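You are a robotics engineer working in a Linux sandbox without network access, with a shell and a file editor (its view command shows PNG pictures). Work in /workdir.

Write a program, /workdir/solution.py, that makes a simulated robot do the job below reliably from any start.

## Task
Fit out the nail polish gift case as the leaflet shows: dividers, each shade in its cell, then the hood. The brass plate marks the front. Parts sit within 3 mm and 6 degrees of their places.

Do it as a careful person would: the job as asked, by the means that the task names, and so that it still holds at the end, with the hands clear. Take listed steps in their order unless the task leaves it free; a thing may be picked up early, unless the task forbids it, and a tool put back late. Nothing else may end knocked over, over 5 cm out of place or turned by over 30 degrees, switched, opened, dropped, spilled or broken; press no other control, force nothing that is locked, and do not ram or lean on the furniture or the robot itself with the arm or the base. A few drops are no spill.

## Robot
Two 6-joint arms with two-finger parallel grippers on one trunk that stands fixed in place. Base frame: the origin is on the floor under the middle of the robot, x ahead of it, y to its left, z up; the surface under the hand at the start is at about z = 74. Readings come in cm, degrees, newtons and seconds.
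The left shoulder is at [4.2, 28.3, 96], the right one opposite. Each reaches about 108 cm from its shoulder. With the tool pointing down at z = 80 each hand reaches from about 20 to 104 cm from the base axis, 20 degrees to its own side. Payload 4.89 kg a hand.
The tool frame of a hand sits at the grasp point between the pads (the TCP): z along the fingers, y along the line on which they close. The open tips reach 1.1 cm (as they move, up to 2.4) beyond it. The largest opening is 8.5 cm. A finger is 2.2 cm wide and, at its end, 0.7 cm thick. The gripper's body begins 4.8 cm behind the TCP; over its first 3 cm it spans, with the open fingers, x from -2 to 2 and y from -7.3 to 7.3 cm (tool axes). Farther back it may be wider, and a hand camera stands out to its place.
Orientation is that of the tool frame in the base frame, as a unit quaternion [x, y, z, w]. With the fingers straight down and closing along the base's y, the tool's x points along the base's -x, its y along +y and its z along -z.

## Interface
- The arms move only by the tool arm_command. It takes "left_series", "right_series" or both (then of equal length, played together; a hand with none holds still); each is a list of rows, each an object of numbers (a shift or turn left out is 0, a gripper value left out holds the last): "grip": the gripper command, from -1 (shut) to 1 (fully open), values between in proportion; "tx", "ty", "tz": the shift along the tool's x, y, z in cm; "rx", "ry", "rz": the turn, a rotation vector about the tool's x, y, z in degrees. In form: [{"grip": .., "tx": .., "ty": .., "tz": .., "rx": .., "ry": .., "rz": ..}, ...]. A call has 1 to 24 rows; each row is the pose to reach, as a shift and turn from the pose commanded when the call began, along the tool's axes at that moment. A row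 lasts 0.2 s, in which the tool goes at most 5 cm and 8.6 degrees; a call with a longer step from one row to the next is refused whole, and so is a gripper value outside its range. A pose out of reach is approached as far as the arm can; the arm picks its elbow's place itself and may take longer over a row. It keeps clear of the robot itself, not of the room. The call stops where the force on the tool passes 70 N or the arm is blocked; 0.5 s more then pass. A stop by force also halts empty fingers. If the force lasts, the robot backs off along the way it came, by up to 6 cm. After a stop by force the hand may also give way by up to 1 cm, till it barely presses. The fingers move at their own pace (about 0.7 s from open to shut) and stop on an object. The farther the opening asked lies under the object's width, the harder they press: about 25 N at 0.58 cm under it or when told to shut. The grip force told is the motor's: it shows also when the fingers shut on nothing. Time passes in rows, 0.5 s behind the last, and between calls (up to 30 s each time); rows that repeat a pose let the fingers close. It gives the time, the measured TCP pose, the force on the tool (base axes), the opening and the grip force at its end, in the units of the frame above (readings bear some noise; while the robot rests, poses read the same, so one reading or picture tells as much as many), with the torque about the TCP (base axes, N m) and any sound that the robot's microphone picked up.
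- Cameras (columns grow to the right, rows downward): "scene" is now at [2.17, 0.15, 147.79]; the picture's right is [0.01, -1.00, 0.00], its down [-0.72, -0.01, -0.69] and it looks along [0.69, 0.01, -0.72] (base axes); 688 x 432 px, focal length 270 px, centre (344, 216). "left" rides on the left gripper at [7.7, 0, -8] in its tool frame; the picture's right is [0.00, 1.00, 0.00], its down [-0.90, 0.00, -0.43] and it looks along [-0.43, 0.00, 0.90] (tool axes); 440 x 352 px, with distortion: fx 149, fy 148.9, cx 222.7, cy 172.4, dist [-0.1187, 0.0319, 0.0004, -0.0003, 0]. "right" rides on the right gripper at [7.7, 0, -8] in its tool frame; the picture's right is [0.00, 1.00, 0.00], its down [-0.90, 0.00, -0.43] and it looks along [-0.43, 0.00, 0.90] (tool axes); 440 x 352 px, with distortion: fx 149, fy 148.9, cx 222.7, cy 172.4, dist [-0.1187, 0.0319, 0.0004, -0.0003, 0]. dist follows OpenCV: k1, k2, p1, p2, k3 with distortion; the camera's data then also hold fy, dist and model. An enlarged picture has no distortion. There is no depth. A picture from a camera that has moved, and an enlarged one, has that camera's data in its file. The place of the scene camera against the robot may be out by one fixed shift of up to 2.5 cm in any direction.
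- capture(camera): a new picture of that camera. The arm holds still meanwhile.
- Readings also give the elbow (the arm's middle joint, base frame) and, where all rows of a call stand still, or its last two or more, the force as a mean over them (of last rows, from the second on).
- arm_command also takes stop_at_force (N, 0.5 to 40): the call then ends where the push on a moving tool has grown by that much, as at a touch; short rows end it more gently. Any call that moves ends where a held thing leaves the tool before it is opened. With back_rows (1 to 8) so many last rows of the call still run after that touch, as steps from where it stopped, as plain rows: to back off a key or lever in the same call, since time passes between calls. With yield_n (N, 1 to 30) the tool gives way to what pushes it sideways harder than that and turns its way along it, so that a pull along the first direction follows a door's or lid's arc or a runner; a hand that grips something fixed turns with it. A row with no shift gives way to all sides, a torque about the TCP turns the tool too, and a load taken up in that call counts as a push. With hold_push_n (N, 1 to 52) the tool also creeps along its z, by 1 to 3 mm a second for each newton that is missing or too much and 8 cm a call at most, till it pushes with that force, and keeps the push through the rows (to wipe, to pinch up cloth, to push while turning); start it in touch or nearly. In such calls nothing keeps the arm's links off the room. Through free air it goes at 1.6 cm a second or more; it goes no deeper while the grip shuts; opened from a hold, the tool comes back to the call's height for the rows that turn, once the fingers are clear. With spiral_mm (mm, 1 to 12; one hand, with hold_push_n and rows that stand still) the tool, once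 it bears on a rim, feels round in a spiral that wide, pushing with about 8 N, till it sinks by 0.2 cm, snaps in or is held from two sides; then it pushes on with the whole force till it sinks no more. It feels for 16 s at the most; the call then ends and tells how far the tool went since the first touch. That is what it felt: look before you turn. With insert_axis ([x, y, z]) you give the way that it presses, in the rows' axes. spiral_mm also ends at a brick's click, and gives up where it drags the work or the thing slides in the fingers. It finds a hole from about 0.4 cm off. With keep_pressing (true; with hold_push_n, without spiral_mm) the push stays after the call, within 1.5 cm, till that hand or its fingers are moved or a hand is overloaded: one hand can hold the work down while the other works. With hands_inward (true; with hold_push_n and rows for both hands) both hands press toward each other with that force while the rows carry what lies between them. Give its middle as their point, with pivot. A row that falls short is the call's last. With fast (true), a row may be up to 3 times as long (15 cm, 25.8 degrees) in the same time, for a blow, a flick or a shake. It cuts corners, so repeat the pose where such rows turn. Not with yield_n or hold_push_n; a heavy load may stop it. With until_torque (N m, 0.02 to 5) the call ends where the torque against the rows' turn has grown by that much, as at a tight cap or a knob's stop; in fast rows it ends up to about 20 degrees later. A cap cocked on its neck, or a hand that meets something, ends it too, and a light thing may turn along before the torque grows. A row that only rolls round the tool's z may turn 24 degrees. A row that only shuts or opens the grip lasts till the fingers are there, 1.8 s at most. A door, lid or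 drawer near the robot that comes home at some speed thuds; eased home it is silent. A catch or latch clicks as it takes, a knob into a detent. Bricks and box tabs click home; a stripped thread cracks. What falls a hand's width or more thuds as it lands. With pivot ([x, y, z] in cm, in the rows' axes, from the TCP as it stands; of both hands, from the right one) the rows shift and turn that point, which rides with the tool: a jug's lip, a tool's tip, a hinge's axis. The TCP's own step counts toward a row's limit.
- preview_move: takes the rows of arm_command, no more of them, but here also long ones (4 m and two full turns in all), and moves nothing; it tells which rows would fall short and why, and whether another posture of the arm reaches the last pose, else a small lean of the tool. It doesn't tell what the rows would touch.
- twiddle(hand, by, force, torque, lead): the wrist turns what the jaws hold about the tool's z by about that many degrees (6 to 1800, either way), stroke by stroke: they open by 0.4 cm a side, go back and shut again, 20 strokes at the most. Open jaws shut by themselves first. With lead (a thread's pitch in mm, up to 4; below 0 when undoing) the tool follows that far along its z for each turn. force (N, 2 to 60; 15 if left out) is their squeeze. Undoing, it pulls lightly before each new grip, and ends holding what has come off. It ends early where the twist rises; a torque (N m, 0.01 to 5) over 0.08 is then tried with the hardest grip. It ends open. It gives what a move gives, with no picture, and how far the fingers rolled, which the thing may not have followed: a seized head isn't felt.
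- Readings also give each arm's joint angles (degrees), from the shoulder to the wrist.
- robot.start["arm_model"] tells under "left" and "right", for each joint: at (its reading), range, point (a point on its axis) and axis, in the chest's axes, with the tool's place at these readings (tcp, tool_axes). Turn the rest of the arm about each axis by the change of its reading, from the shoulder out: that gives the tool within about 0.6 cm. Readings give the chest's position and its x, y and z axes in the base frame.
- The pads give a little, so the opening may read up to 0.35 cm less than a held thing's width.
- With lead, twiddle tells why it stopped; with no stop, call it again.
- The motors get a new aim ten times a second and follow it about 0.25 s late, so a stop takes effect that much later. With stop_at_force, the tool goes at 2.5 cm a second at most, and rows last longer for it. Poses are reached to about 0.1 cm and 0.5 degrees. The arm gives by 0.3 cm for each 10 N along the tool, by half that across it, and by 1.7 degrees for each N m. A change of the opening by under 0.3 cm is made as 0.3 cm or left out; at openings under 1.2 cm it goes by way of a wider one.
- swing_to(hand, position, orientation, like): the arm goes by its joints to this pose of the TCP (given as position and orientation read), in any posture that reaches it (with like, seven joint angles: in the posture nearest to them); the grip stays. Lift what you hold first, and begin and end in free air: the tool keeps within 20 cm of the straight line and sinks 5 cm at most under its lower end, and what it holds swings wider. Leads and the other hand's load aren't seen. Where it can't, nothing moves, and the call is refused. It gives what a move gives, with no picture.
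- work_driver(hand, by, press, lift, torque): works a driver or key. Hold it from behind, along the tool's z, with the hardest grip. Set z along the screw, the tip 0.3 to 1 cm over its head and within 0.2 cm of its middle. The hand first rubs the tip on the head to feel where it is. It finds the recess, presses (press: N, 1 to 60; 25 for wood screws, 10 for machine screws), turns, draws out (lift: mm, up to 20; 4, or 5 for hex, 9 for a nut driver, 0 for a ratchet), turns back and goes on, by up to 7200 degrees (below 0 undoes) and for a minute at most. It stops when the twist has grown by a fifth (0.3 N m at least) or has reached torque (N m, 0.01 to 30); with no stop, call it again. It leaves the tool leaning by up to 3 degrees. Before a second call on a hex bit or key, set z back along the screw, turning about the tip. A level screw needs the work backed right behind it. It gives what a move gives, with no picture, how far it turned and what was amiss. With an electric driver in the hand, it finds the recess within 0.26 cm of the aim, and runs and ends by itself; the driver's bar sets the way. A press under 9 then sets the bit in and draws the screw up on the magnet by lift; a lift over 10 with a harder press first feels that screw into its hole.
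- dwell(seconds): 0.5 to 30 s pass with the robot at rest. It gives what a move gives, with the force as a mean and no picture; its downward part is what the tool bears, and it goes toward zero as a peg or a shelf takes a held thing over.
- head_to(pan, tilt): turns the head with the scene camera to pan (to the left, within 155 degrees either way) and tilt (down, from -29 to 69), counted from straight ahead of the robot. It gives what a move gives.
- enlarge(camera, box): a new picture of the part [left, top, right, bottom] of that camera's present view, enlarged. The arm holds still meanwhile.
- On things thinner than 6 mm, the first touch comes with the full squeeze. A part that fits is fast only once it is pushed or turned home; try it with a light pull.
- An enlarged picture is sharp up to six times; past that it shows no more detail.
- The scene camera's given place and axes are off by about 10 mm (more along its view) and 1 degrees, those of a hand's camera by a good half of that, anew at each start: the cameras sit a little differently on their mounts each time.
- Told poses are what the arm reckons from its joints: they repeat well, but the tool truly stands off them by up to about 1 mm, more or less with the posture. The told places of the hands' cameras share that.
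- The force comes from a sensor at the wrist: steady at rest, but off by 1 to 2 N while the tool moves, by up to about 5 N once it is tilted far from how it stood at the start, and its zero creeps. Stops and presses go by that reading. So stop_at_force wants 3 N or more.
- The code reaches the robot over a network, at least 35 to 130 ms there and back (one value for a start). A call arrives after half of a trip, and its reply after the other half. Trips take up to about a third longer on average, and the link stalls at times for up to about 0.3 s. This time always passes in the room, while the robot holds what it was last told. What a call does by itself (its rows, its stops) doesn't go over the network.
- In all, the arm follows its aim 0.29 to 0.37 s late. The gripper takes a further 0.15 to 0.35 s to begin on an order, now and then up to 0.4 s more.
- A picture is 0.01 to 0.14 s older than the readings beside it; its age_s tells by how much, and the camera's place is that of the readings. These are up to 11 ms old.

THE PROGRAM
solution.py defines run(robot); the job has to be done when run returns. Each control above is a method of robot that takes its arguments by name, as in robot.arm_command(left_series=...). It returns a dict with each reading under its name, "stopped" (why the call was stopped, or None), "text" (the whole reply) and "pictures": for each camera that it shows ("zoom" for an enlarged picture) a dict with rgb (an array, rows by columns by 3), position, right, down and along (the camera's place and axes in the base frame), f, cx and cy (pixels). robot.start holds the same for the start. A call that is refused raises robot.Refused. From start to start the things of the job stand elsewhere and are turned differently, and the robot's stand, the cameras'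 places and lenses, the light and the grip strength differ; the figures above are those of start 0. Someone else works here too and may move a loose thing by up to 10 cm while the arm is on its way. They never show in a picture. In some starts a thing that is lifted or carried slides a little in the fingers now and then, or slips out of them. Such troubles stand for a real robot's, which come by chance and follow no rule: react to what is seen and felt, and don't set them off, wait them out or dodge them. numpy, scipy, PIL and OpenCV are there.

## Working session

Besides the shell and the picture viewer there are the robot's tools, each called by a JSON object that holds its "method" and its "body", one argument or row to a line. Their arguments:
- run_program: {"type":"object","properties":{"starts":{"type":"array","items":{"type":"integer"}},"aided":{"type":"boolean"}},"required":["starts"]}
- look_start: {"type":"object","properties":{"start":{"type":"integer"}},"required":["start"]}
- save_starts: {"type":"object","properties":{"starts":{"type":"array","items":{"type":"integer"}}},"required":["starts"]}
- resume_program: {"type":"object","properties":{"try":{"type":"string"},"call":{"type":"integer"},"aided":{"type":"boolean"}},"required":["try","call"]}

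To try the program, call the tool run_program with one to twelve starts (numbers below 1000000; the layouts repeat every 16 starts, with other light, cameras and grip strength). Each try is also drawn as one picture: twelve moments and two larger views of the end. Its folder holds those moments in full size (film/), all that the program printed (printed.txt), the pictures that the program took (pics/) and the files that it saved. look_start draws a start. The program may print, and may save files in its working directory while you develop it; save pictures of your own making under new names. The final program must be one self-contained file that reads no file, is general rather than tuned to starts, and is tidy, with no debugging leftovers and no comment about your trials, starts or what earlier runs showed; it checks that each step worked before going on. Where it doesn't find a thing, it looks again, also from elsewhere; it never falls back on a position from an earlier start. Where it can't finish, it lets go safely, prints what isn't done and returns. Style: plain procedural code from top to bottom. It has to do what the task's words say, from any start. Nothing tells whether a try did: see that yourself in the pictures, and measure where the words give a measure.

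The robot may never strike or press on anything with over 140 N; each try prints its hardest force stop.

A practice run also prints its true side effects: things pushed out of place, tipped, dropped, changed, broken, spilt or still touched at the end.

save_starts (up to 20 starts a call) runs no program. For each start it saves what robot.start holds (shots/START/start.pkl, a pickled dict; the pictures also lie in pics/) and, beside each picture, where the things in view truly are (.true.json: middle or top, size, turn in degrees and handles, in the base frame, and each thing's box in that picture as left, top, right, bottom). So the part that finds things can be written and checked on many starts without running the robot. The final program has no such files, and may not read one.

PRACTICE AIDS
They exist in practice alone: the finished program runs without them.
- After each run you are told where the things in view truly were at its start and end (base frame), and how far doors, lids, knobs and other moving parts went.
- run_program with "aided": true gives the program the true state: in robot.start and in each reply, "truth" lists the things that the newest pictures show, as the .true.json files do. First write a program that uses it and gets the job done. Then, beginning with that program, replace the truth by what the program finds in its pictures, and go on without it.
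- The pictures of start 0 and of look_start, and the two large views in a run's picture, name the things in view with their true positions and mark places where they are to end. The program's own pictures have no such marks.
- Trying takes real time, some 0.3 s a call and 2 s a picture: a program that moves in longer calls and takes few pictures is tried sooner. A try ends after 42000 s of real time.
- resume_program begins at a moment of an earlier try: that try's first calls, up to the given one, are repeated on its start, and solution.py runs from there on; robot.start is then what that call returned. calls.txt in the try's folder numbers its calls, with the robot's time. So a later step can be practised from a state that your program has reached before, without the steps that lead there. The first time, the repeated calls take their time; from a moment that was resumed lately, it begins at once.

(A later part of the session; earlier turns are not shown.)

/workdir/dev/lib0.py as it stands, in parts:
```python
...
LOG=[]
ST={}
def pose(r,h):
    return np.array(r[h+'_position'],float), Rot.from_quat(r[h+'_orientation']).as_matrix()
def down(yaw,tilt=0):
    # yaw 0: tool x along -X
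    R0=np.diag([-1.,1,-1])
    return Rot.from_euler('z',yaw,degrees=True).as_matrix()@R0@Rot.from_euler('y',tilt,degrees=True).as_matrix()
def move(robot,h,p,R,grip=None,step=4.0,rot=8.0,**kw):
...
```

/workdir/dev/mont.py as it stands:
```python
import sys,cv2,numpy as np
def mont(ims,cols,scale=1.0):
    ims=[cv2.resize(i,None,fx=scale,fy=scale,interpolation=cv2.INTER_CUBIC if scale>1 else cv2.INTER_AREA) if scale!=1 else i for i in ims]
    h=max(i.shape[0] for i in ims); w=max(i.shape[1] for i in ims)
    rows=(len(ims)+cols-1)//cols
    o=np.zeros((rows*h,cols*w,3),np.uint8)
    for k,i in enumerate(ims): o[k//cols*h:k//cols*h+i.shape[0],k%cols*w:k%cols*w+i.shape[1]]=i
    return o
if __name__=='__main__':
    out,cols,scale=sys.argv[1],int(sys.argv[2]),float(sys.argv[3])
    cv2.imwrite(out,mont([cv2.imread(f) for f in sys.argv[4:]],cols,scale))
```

View /workdir/dev/a.png

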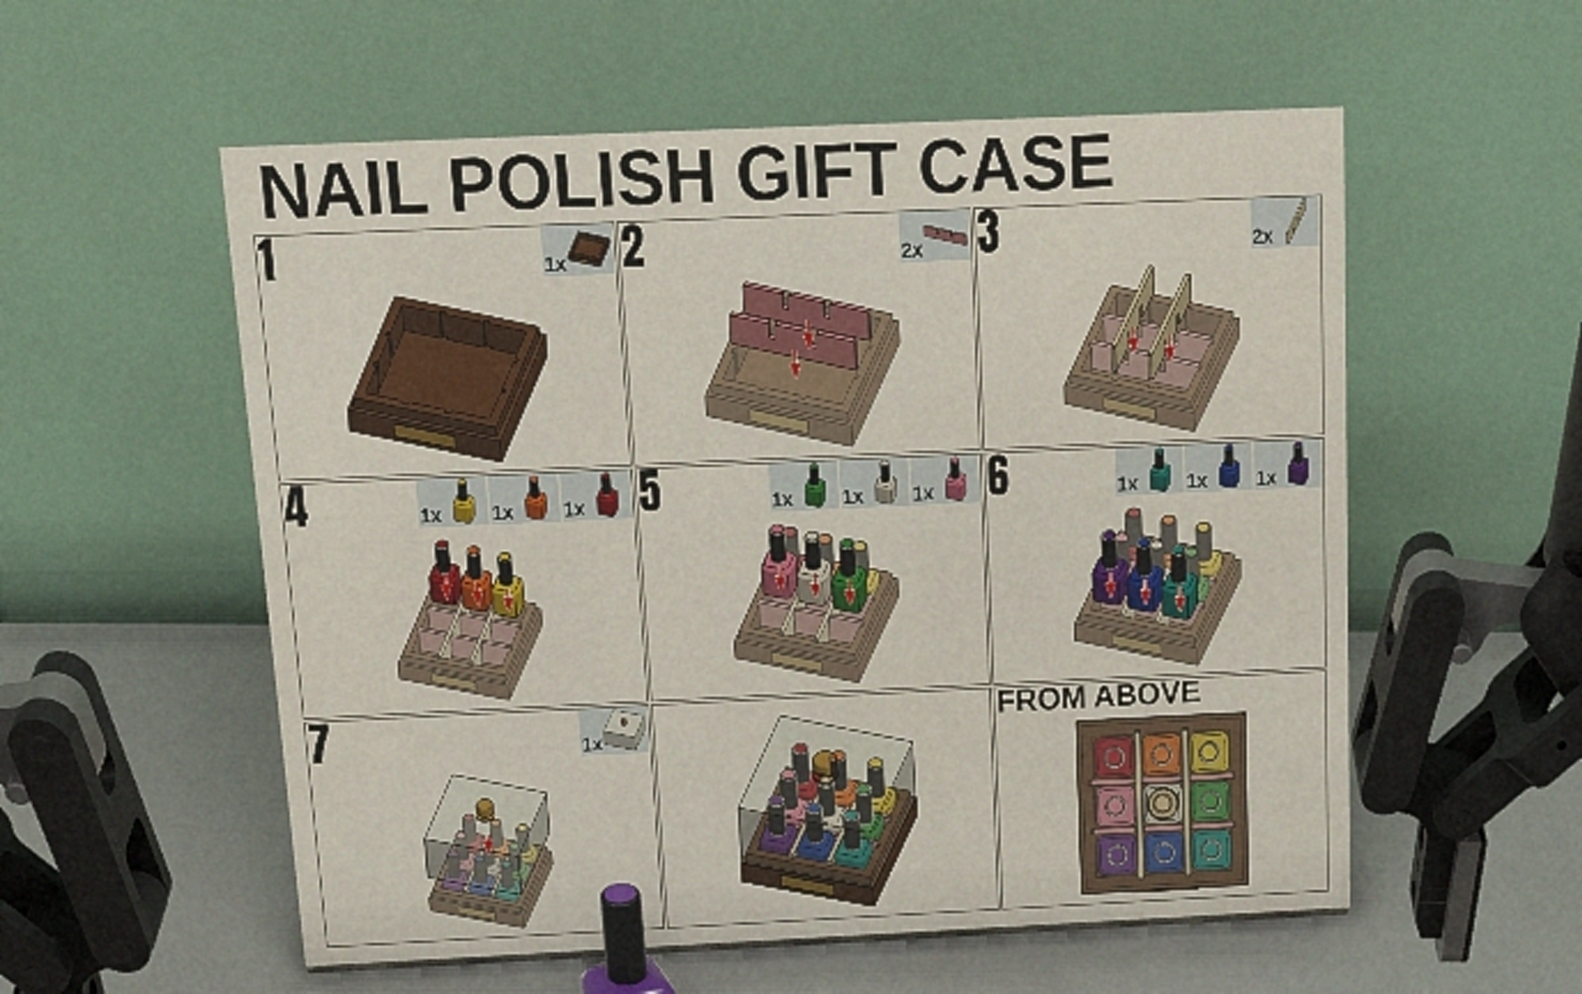

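View /workdir/dev/b.png

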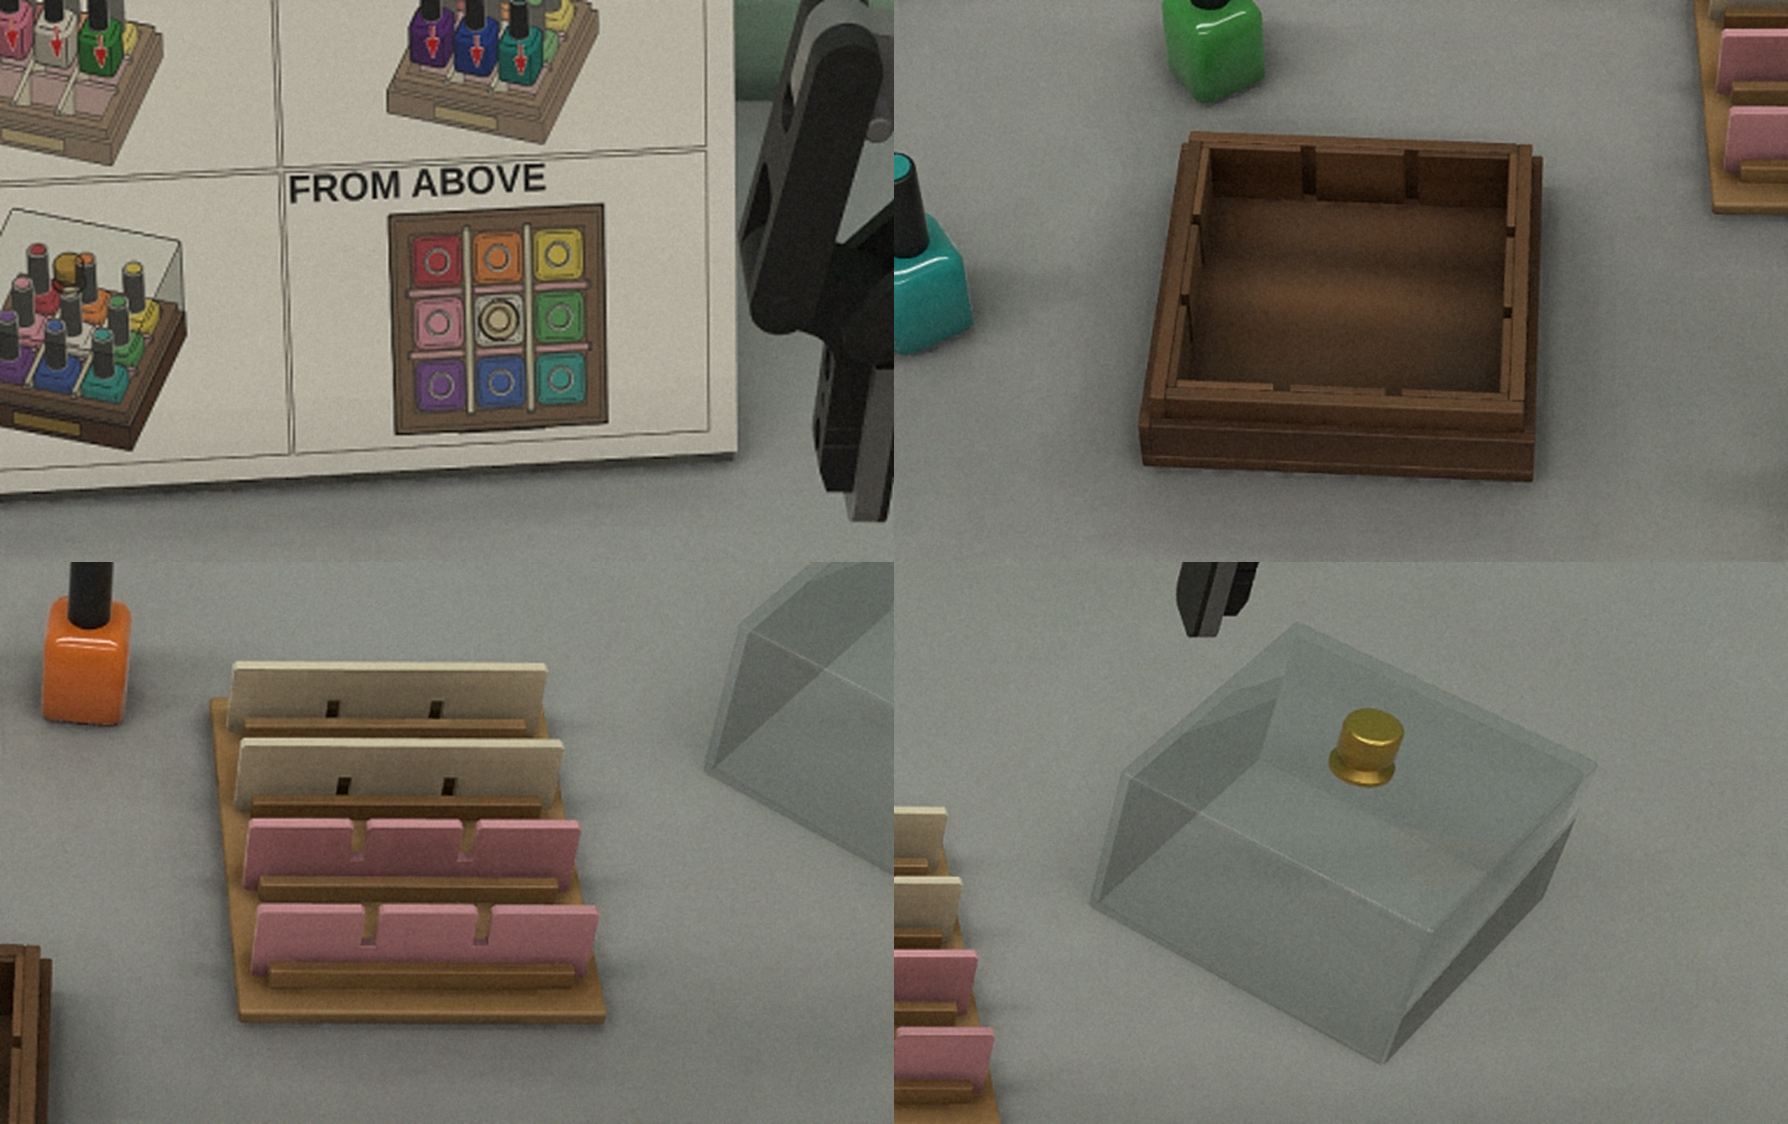

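View /workdir/dev/c.png

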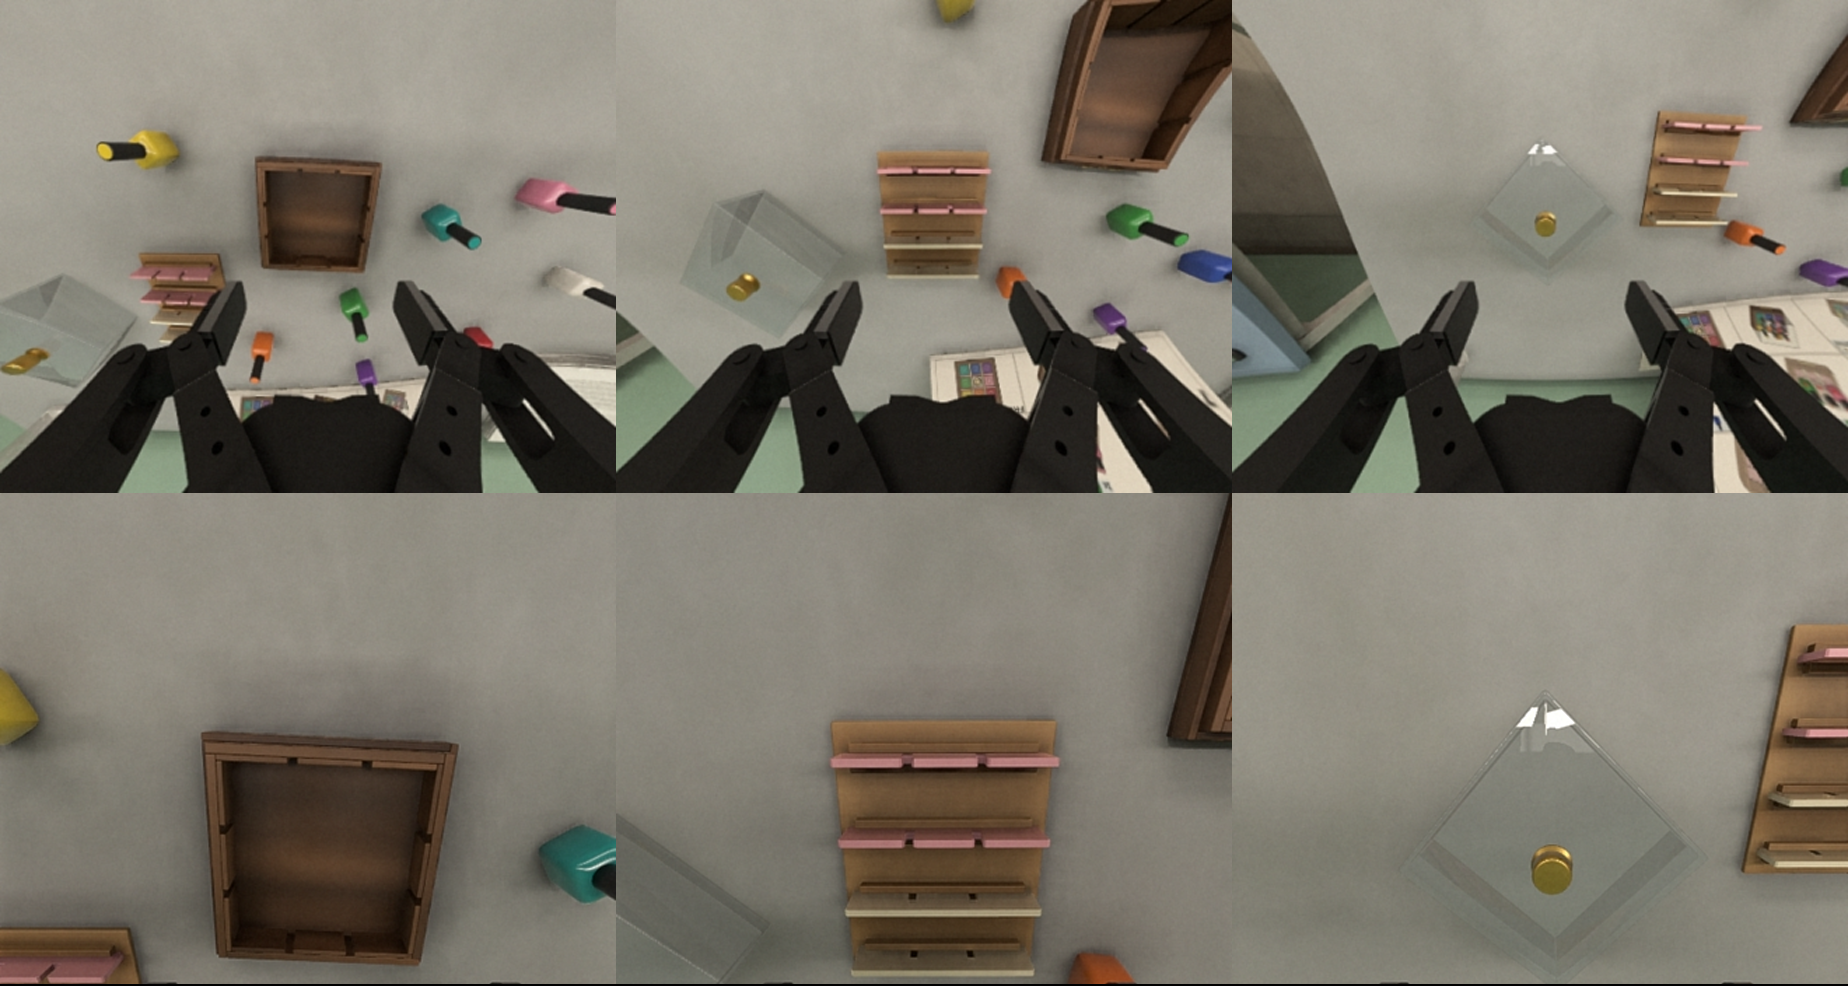

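```bash
cd /workdir; cat >> dev/lib0.py <<'EOF'
def projd(c,P):
    P=np.atleast_2d(np.array(P,float)); d=P-c['position']
    z=d@c['along']; x=d@c['right']/z; y=d@c['down']/z
    k1,k2,p1,p2,k3=c.get('dist',[0]*5); r2=x*x+y*y; s=1+k1*r2+k2*r2*r2
    return np.c_[c['cx']+c['f']*x*s, c['cy']+c['f']*y*s]
def camnow(robot,h):
    p,R=pose(ST['r'],h); c=dict(robot.start['pictures'][h])
    c['position']=p+R@np.array([7.7,0,-8]); c['right']=R@np.array([0,1.,0]); c['down']=R@np.array([-.902,0,-.432]); c['along']=R@np.array([-.432,0,.902])
    return c
def shot(robot,h,ctr,half,tag):
    pts=np.array(ctr)+np.array([[a,b,c] for a in(-1,1) for b in(-1,1) for c in(-1,1)])*np.array(half)
    uv=projd(camnow(robot,h),pts)
    lo=np.clip(uv.min(0),0,[430,342]); hi=np.clip(uv.max(0),10,[440,352])
    r=robot.enlarge(camera=h,box=[int(lo[0]),int(lo[1]),int(hi[0]),int(hi[1])])
    LOG.append((tag,h,ST['r'],r['pictures']['zoom'])); return r
def aim(robot,h,tgt,yaw,tilt,dist):
    R=down(yaw,tilt); al=R@np.array([-.432,0,.902])
    p=np.array(tgt)-dist*al-R@np.array([7.7,0,-8])
    r=move(robot,h,p,R); r=robot.dwell(seconds=0.5); ST['r']=r
    print(np.round(p,2),yaw,tilt,r[h+'_position'],np.round(Rot.from_matrix(R.T@pose(r,h)[1]).as_rotvec(degrees=True),2),r[h+'_joint angles'])
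    return r
EOF
cat dev/lib0.py > solution.py; cat >> solution.py <<'EOF'
def run(robot):
    ST['r']=robot.start
    T={t['name']:t for t in robot.start['truth']}
    c=np.array(T['gift case']['centre'])
    move(robot,'left',[45,50,105],down(0))
    move(robot,'right',[60,-5,100],down(0))
    for yaw,tilt,d in [(-3,0,24),(-3,-20,24),(-3,20,26),(42,0,24),(87,0,24),(87,20,26),(132,0,24),(177,0,24),(177,20,26),(87,-20,22),(0,0,30),(-48,0,24),(-93,0,24),(-93,-20,24),(-93,20,26),(-135,0,24)]:
        aim(robot,'right',c,yaw,tilt,d)
        shot(robot,'right',c,[7.2,7.2,1.8],'case')
        if tilt==-20 and yaw==-3:
            for dx,dy in [(-4,-4),(4,4),(-4,4),(4,-4)]: shot(robot,'right',c+[dx,dy,1.6],[3,3,.1],'casez')
    b=np.array(T['yellow polish bottle']['centre'])
    move(robot,'right',[58,-10,100],down(-60))
    for yaw,tilt,d in [(-63,0,22),(-63,-20,22),(-18,0,22),(27,0,22),(27,20,24),(72,0,22),(117,0,22)]:
        aim(robot,'right',b,yaw,tilt,d); shot(robot,'right',b,[2,2,4],'bottle')
    b=np.array([76.5,-17,76])
    move(robot,'right',[70,-17,100],down(60))
    for yaw,tilt,d in [(90,0,24),(45,0,24),(0,0,24),(0,-20,24),(0,20,26),(-45,0,24),(-90,0,24),(-90,-20,24)]:
        aim(robot,'right',b,yaw,tilt,d); shot(robot,'right',b,[8,6.5,2],'rack')
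    b=np.array(T['clear hood']['centre'])
    move(robot,'right',[76,-30,100],down(-60))
    for yaw,tilt,d in [(-88,0,26),(-43,0,26),(-43,-20,26),(-43,20,28),(2,0,26),(47,0,26),(47,20,28),(92,0,26)]:
        aim(robot,'right',b,yaw,tilt,d); shot(robot,'right',b,[8,8,4.5],'hood')
    move(robot,'right',[50,-35,100],down(0))
    for g in (1,0,-0.6,-1):
        ST['r']=robot.arm_command(right_series=[{'grip':g}]); print(ST['r']['right_width'],ST['r']['right_gripper_force'],ST['r']['time_s'])
        r=robot.capture(camera='right'); LOG.append(('fingers','right',ST['r'],r['pictures']['right']))
    pickle.dump(LOG,open('log.pkl','wb'))
EOF
```

```text
(no output)
```

{"method": "run_program", "body": {
  "starts": [0],
  "aided": true
}}

```text
start 0: the program ran to its end; ended at 133 s after 135 calls; force stops 0; side effects: none; picture: runs/003_start0/film.png
truly, at the start (base frame, cm): gift case middle [63.4, 1.9, 75.6], turned 87.0 degrees; pink divider middle [70.5, -17.0, 76.1], turned -90.0 degrees; pink divider middle [74.5, -17.0, 76.1], turned -90.0 degrees; cream divider middle [78.5, -17.0, 76.1], turned -90.0 degrees; cream divider middle [82.5, -17.0, 76.1], turned -90.0 degrees; red polish bottle middle [84.6, 29.0, 77.7], turned 91.0 degrees; orange polish bottle middle [84.8, -6.5, 77.7], turned 173.0 degrees; yellow polish bottle middle [55.5, -15.3, 77.7], turned -153.0 degrees; pink polish bottle middle [60.2, 28.7, 77.7], turned -23.0 degrees; white polish bottle middle [72.6, 38.8, 77.7], turned -17.0 degrees; green polish bottle middle [76.0, 7.2, 77.7], turned 124.0 degrees; purple polish bottle middle [92.2, 11.1, 77.7], turned -153.0 degrees; blue polish bottle middle [82.5, 21.2, 77.7], turned 107.0 degrees; teal polish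 bottle middle [63.7, 16.8, 77.7], turned 32.0 degrees; clear hood middle [81.4, -37.3, 78.4], turned -133.0 degrees
truly, at the end (base frame, cm): gift case middle [63.4, 1.9, 75.6], turned 87.0 degrees; pink divider middle [70.5, -17.0, 76.1], turned -90.0 degrees; pink divider middle [74.5, -17.0, 76.1], turned -90.0 degrees; cream divider middle [78.5, -17.0, 76.1], turned -90.0 degrees; cream divider middle [82.5, -17.0, 76.1], turned -90.0 degrees; red polish bottle middle [84.6, 29.0, 77.7], turned 91.0 degrees; orange polish bottle middle [84.8, -6.5, 77.7], turned 173.0 degrees; yellow polish bottle middle [55.5, -15.3, 77.7], turned -153.0 degrees; pink polish bottle middle [60.2, 28.7, 77.7], turned -23.0 degrees; white polish bottle middle [72.6, 38.8, 77.7], turned -17.0 degrees; green polish bottle middle [76.0, 7.2, 77.7], turned 124.0 degrees; purple polish bottle middle [92.2, 11.1, 77.7], turned -153.0 degrees; blue polish bottle middle [82.5, 21.2, 77.7], turned 107.0 degrees; teal polish bottle middle [63.7, 16.8, 77.7], turned 32.0 degrees; clear hood middle [81.4, -37.3, 78.4], turned -133.0 degrees
22.0, 0.0, 106.1, 127.3, 109.9, 92.0]
[ 53.78 -14.74  89.54] -18 0 [53.77, -14.74, 89.49] [ 0.11 -0.02 -0.17] [15.6, 16.0, 0.0, 110.1, 126.1, 90.1, 33.5]
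[ 53.89 -16.12  89.54] 27 0 [53.94, -16.21, 89.49] [0.   0.   0.18] [14.0, 15.3, 0.0, 111.1, 126.4, 90.0, -12.8]
[ 57.43 -14.32  91.44] 27 20 [57.41, -14.26, 91.52] [ 0.01 -0.23 -0.11] [16.6, 28.1, 0.0, 85.8, 94.4, 93.6, -9.9]
[ 54.94 -17.02  89.54] 72 0 [54.94, -17.03, 89.56] [-0.23  0.12 -0.02] [12.9, 15.9, 0.0, 110.1, 125.8, 90.0, -59.2]
[ 56.32 -16.91  89.54] 117 0 [56.25, -16.92, 89.47] [ 0.06  0.1  -0.23] [12.8, 17.4, 0.0, 108.3, 125.8, 90.1, -104.4]
[ 76.5  -19.67  89.65] 90 0 [76.59, -19.65, 89.73] [ 0.41 -0.08 -0.  ] [7.1, 38.7, 0.0, 74.3, 113.4, 89.9, -82.9]
[ 74.61 -18.89  89.65] 45 0 [74.6, -18.86, 89.64] [-0.19  0.17 -0.18] [7.9, 36.9, 0.0, 77.4, 114.1, 89.9, -37.2]
[ 73.83 -17.    89.65] 0 0 [73.86, -16.97, 89.64] [-0.23  0.11 -0.11] [9.5, 36.7, 0.0, 77.8, 114.4, 89.8, 9.4]
[ 69.33 -17.    87.91] 0 -20 [69.27, -17.03, 87.86] [-0.13 -0.15 -0.09] [11.6, 28.4, 0.0, 103.4, 151.5, 93.8, 10.8]
[ 78.47 -17.    91.73] 0 20 [78.47, -17.07, 91.75] [ 0.3  -0.08  0.29] [8.1, 55.2, 0.0, 38.2, 73.7, 87.5, 7.9]
[ 74.61 -15.11  89.65] -45 0 [74.62, -15.04, 89.63] [-0.12  0.3  -0.08] [10.9, 38.5, 0.0, 74.7, 113.1, 89.7, 55.8]
[ 76.5  -14.33  89.65] -90 0 [76.49, -14.37, 89.69] [ 0.08 -0.24  0.  ] [11.2, 41.2, 0.0, 69.9, 111.0, 90.1, 101.3]
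[76.5  -9.83 87.91] -90 -20 [76.56, -9.8, 87.91] [-0.04  0.05  0.25] [20.3, 50.3, 0.0, 56.3, 99.5, 108.6, 111.7]
[ 81.28 -33.77  93.85] -88 0 [81.25, -33.79, 93.83] [0.24 0.09 0.06] [-4.0, 39.3, 0.0, 66.8, 105.9, 89.9, 84.0]
[ 78.82 -34.89  93.85] -43 0 [78.86, -34.87, 93.81] [-0.26 -0.02  0.33] [-5.0, 35.6, 0.0, 73.1, 108.8, 89.8, 38.3]
[ 75.11 -31.43  91.71] -43 -20 [75.06, -31.45, 91.73] [-0.09  0.09 -0.22] [2.5, 29.4, 0.0, 93.0, 136.7, 104.0, 43.5]
[ 82.7  -38.51  96.12] -43 20 [82.64, -38.52, 96.06] [ 0.02 -0.09  0.13] [-10.8, 50.6, 0.0, 41.1, 74.7, 79.6, 30.7]
[ 77.87 -37.42  93.85] 2 0 [77.88, -37.42, 93.92] [0.23 0.   0.05] [-7.0, 34.1, 0.0, 75.4, 109.5, 90.2, -9.0]
[ 78.99 -39.88  93.85] 47 0 [79.01, -39.87, 93.85] [-0.16 -0.2  -0.18] [-9.0, 35.5, 0.0, 73.2, 108.7, 89.7, -56.2]
[ 82.61 -36.    96.12] 47 20 [82.64, -36.02, 96.07] [ 0.14 -0.09 -0.01] [-1.0, 51.2, 0.0, 41.0, 78.6, 104.7, -46.2]
[ 81.52 -40.83  93.85] 92 0 [81.48, -40.81, 93.9] [-0.08 -0.08  0.06] [-9.4, 38.9, 0.0, 67.4, 106.2, 89.9, -101.2]
8.53 0.1 128.0
4.25 0.0 130.2
1.63 0.0 131.7
0.0 20.2 133.1
```

```bash
cd /workdir; python3 -c "
import pickle,cv2,sys
sys.path.insert(0,'dev')
from mont import mont
L=pickle.load(open('runs/003_start0/log.pkl','rb'))
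for t in ['case','casez','bottle','rack','hood','fingers']:
    ims=[l[3]['rgb'][:,:,::-1] for l in L if l[0]==t]
    print(t,[round(l[3]['f']) for l in L if l[0]==t])
    if t=='case': ims=[ims[i] for i in (0,1,2,3,7,8,12,13)]
    cv2.imwrite(f'dev/{t}.png',mont(ims,2 if t in('casez','fingers') else 4,1.6 if t in('casez',) else 1))
"
```

```text
case [552, 534, 561, 409, 545, 561, 406, 545, 568, 474, 723, 409, 545, 534, 567, 406]
casez [1226, 1691, 1276, 1654]
bottle [910, 811, 942, 910, 1300, 942, 910]
rack [535, 399, 513, 567, 526, 402, 535, 492]
hood [474, 360, 384, 357, 479, 364, 357, 479]
fingers [149, 149, 149, 149]
```

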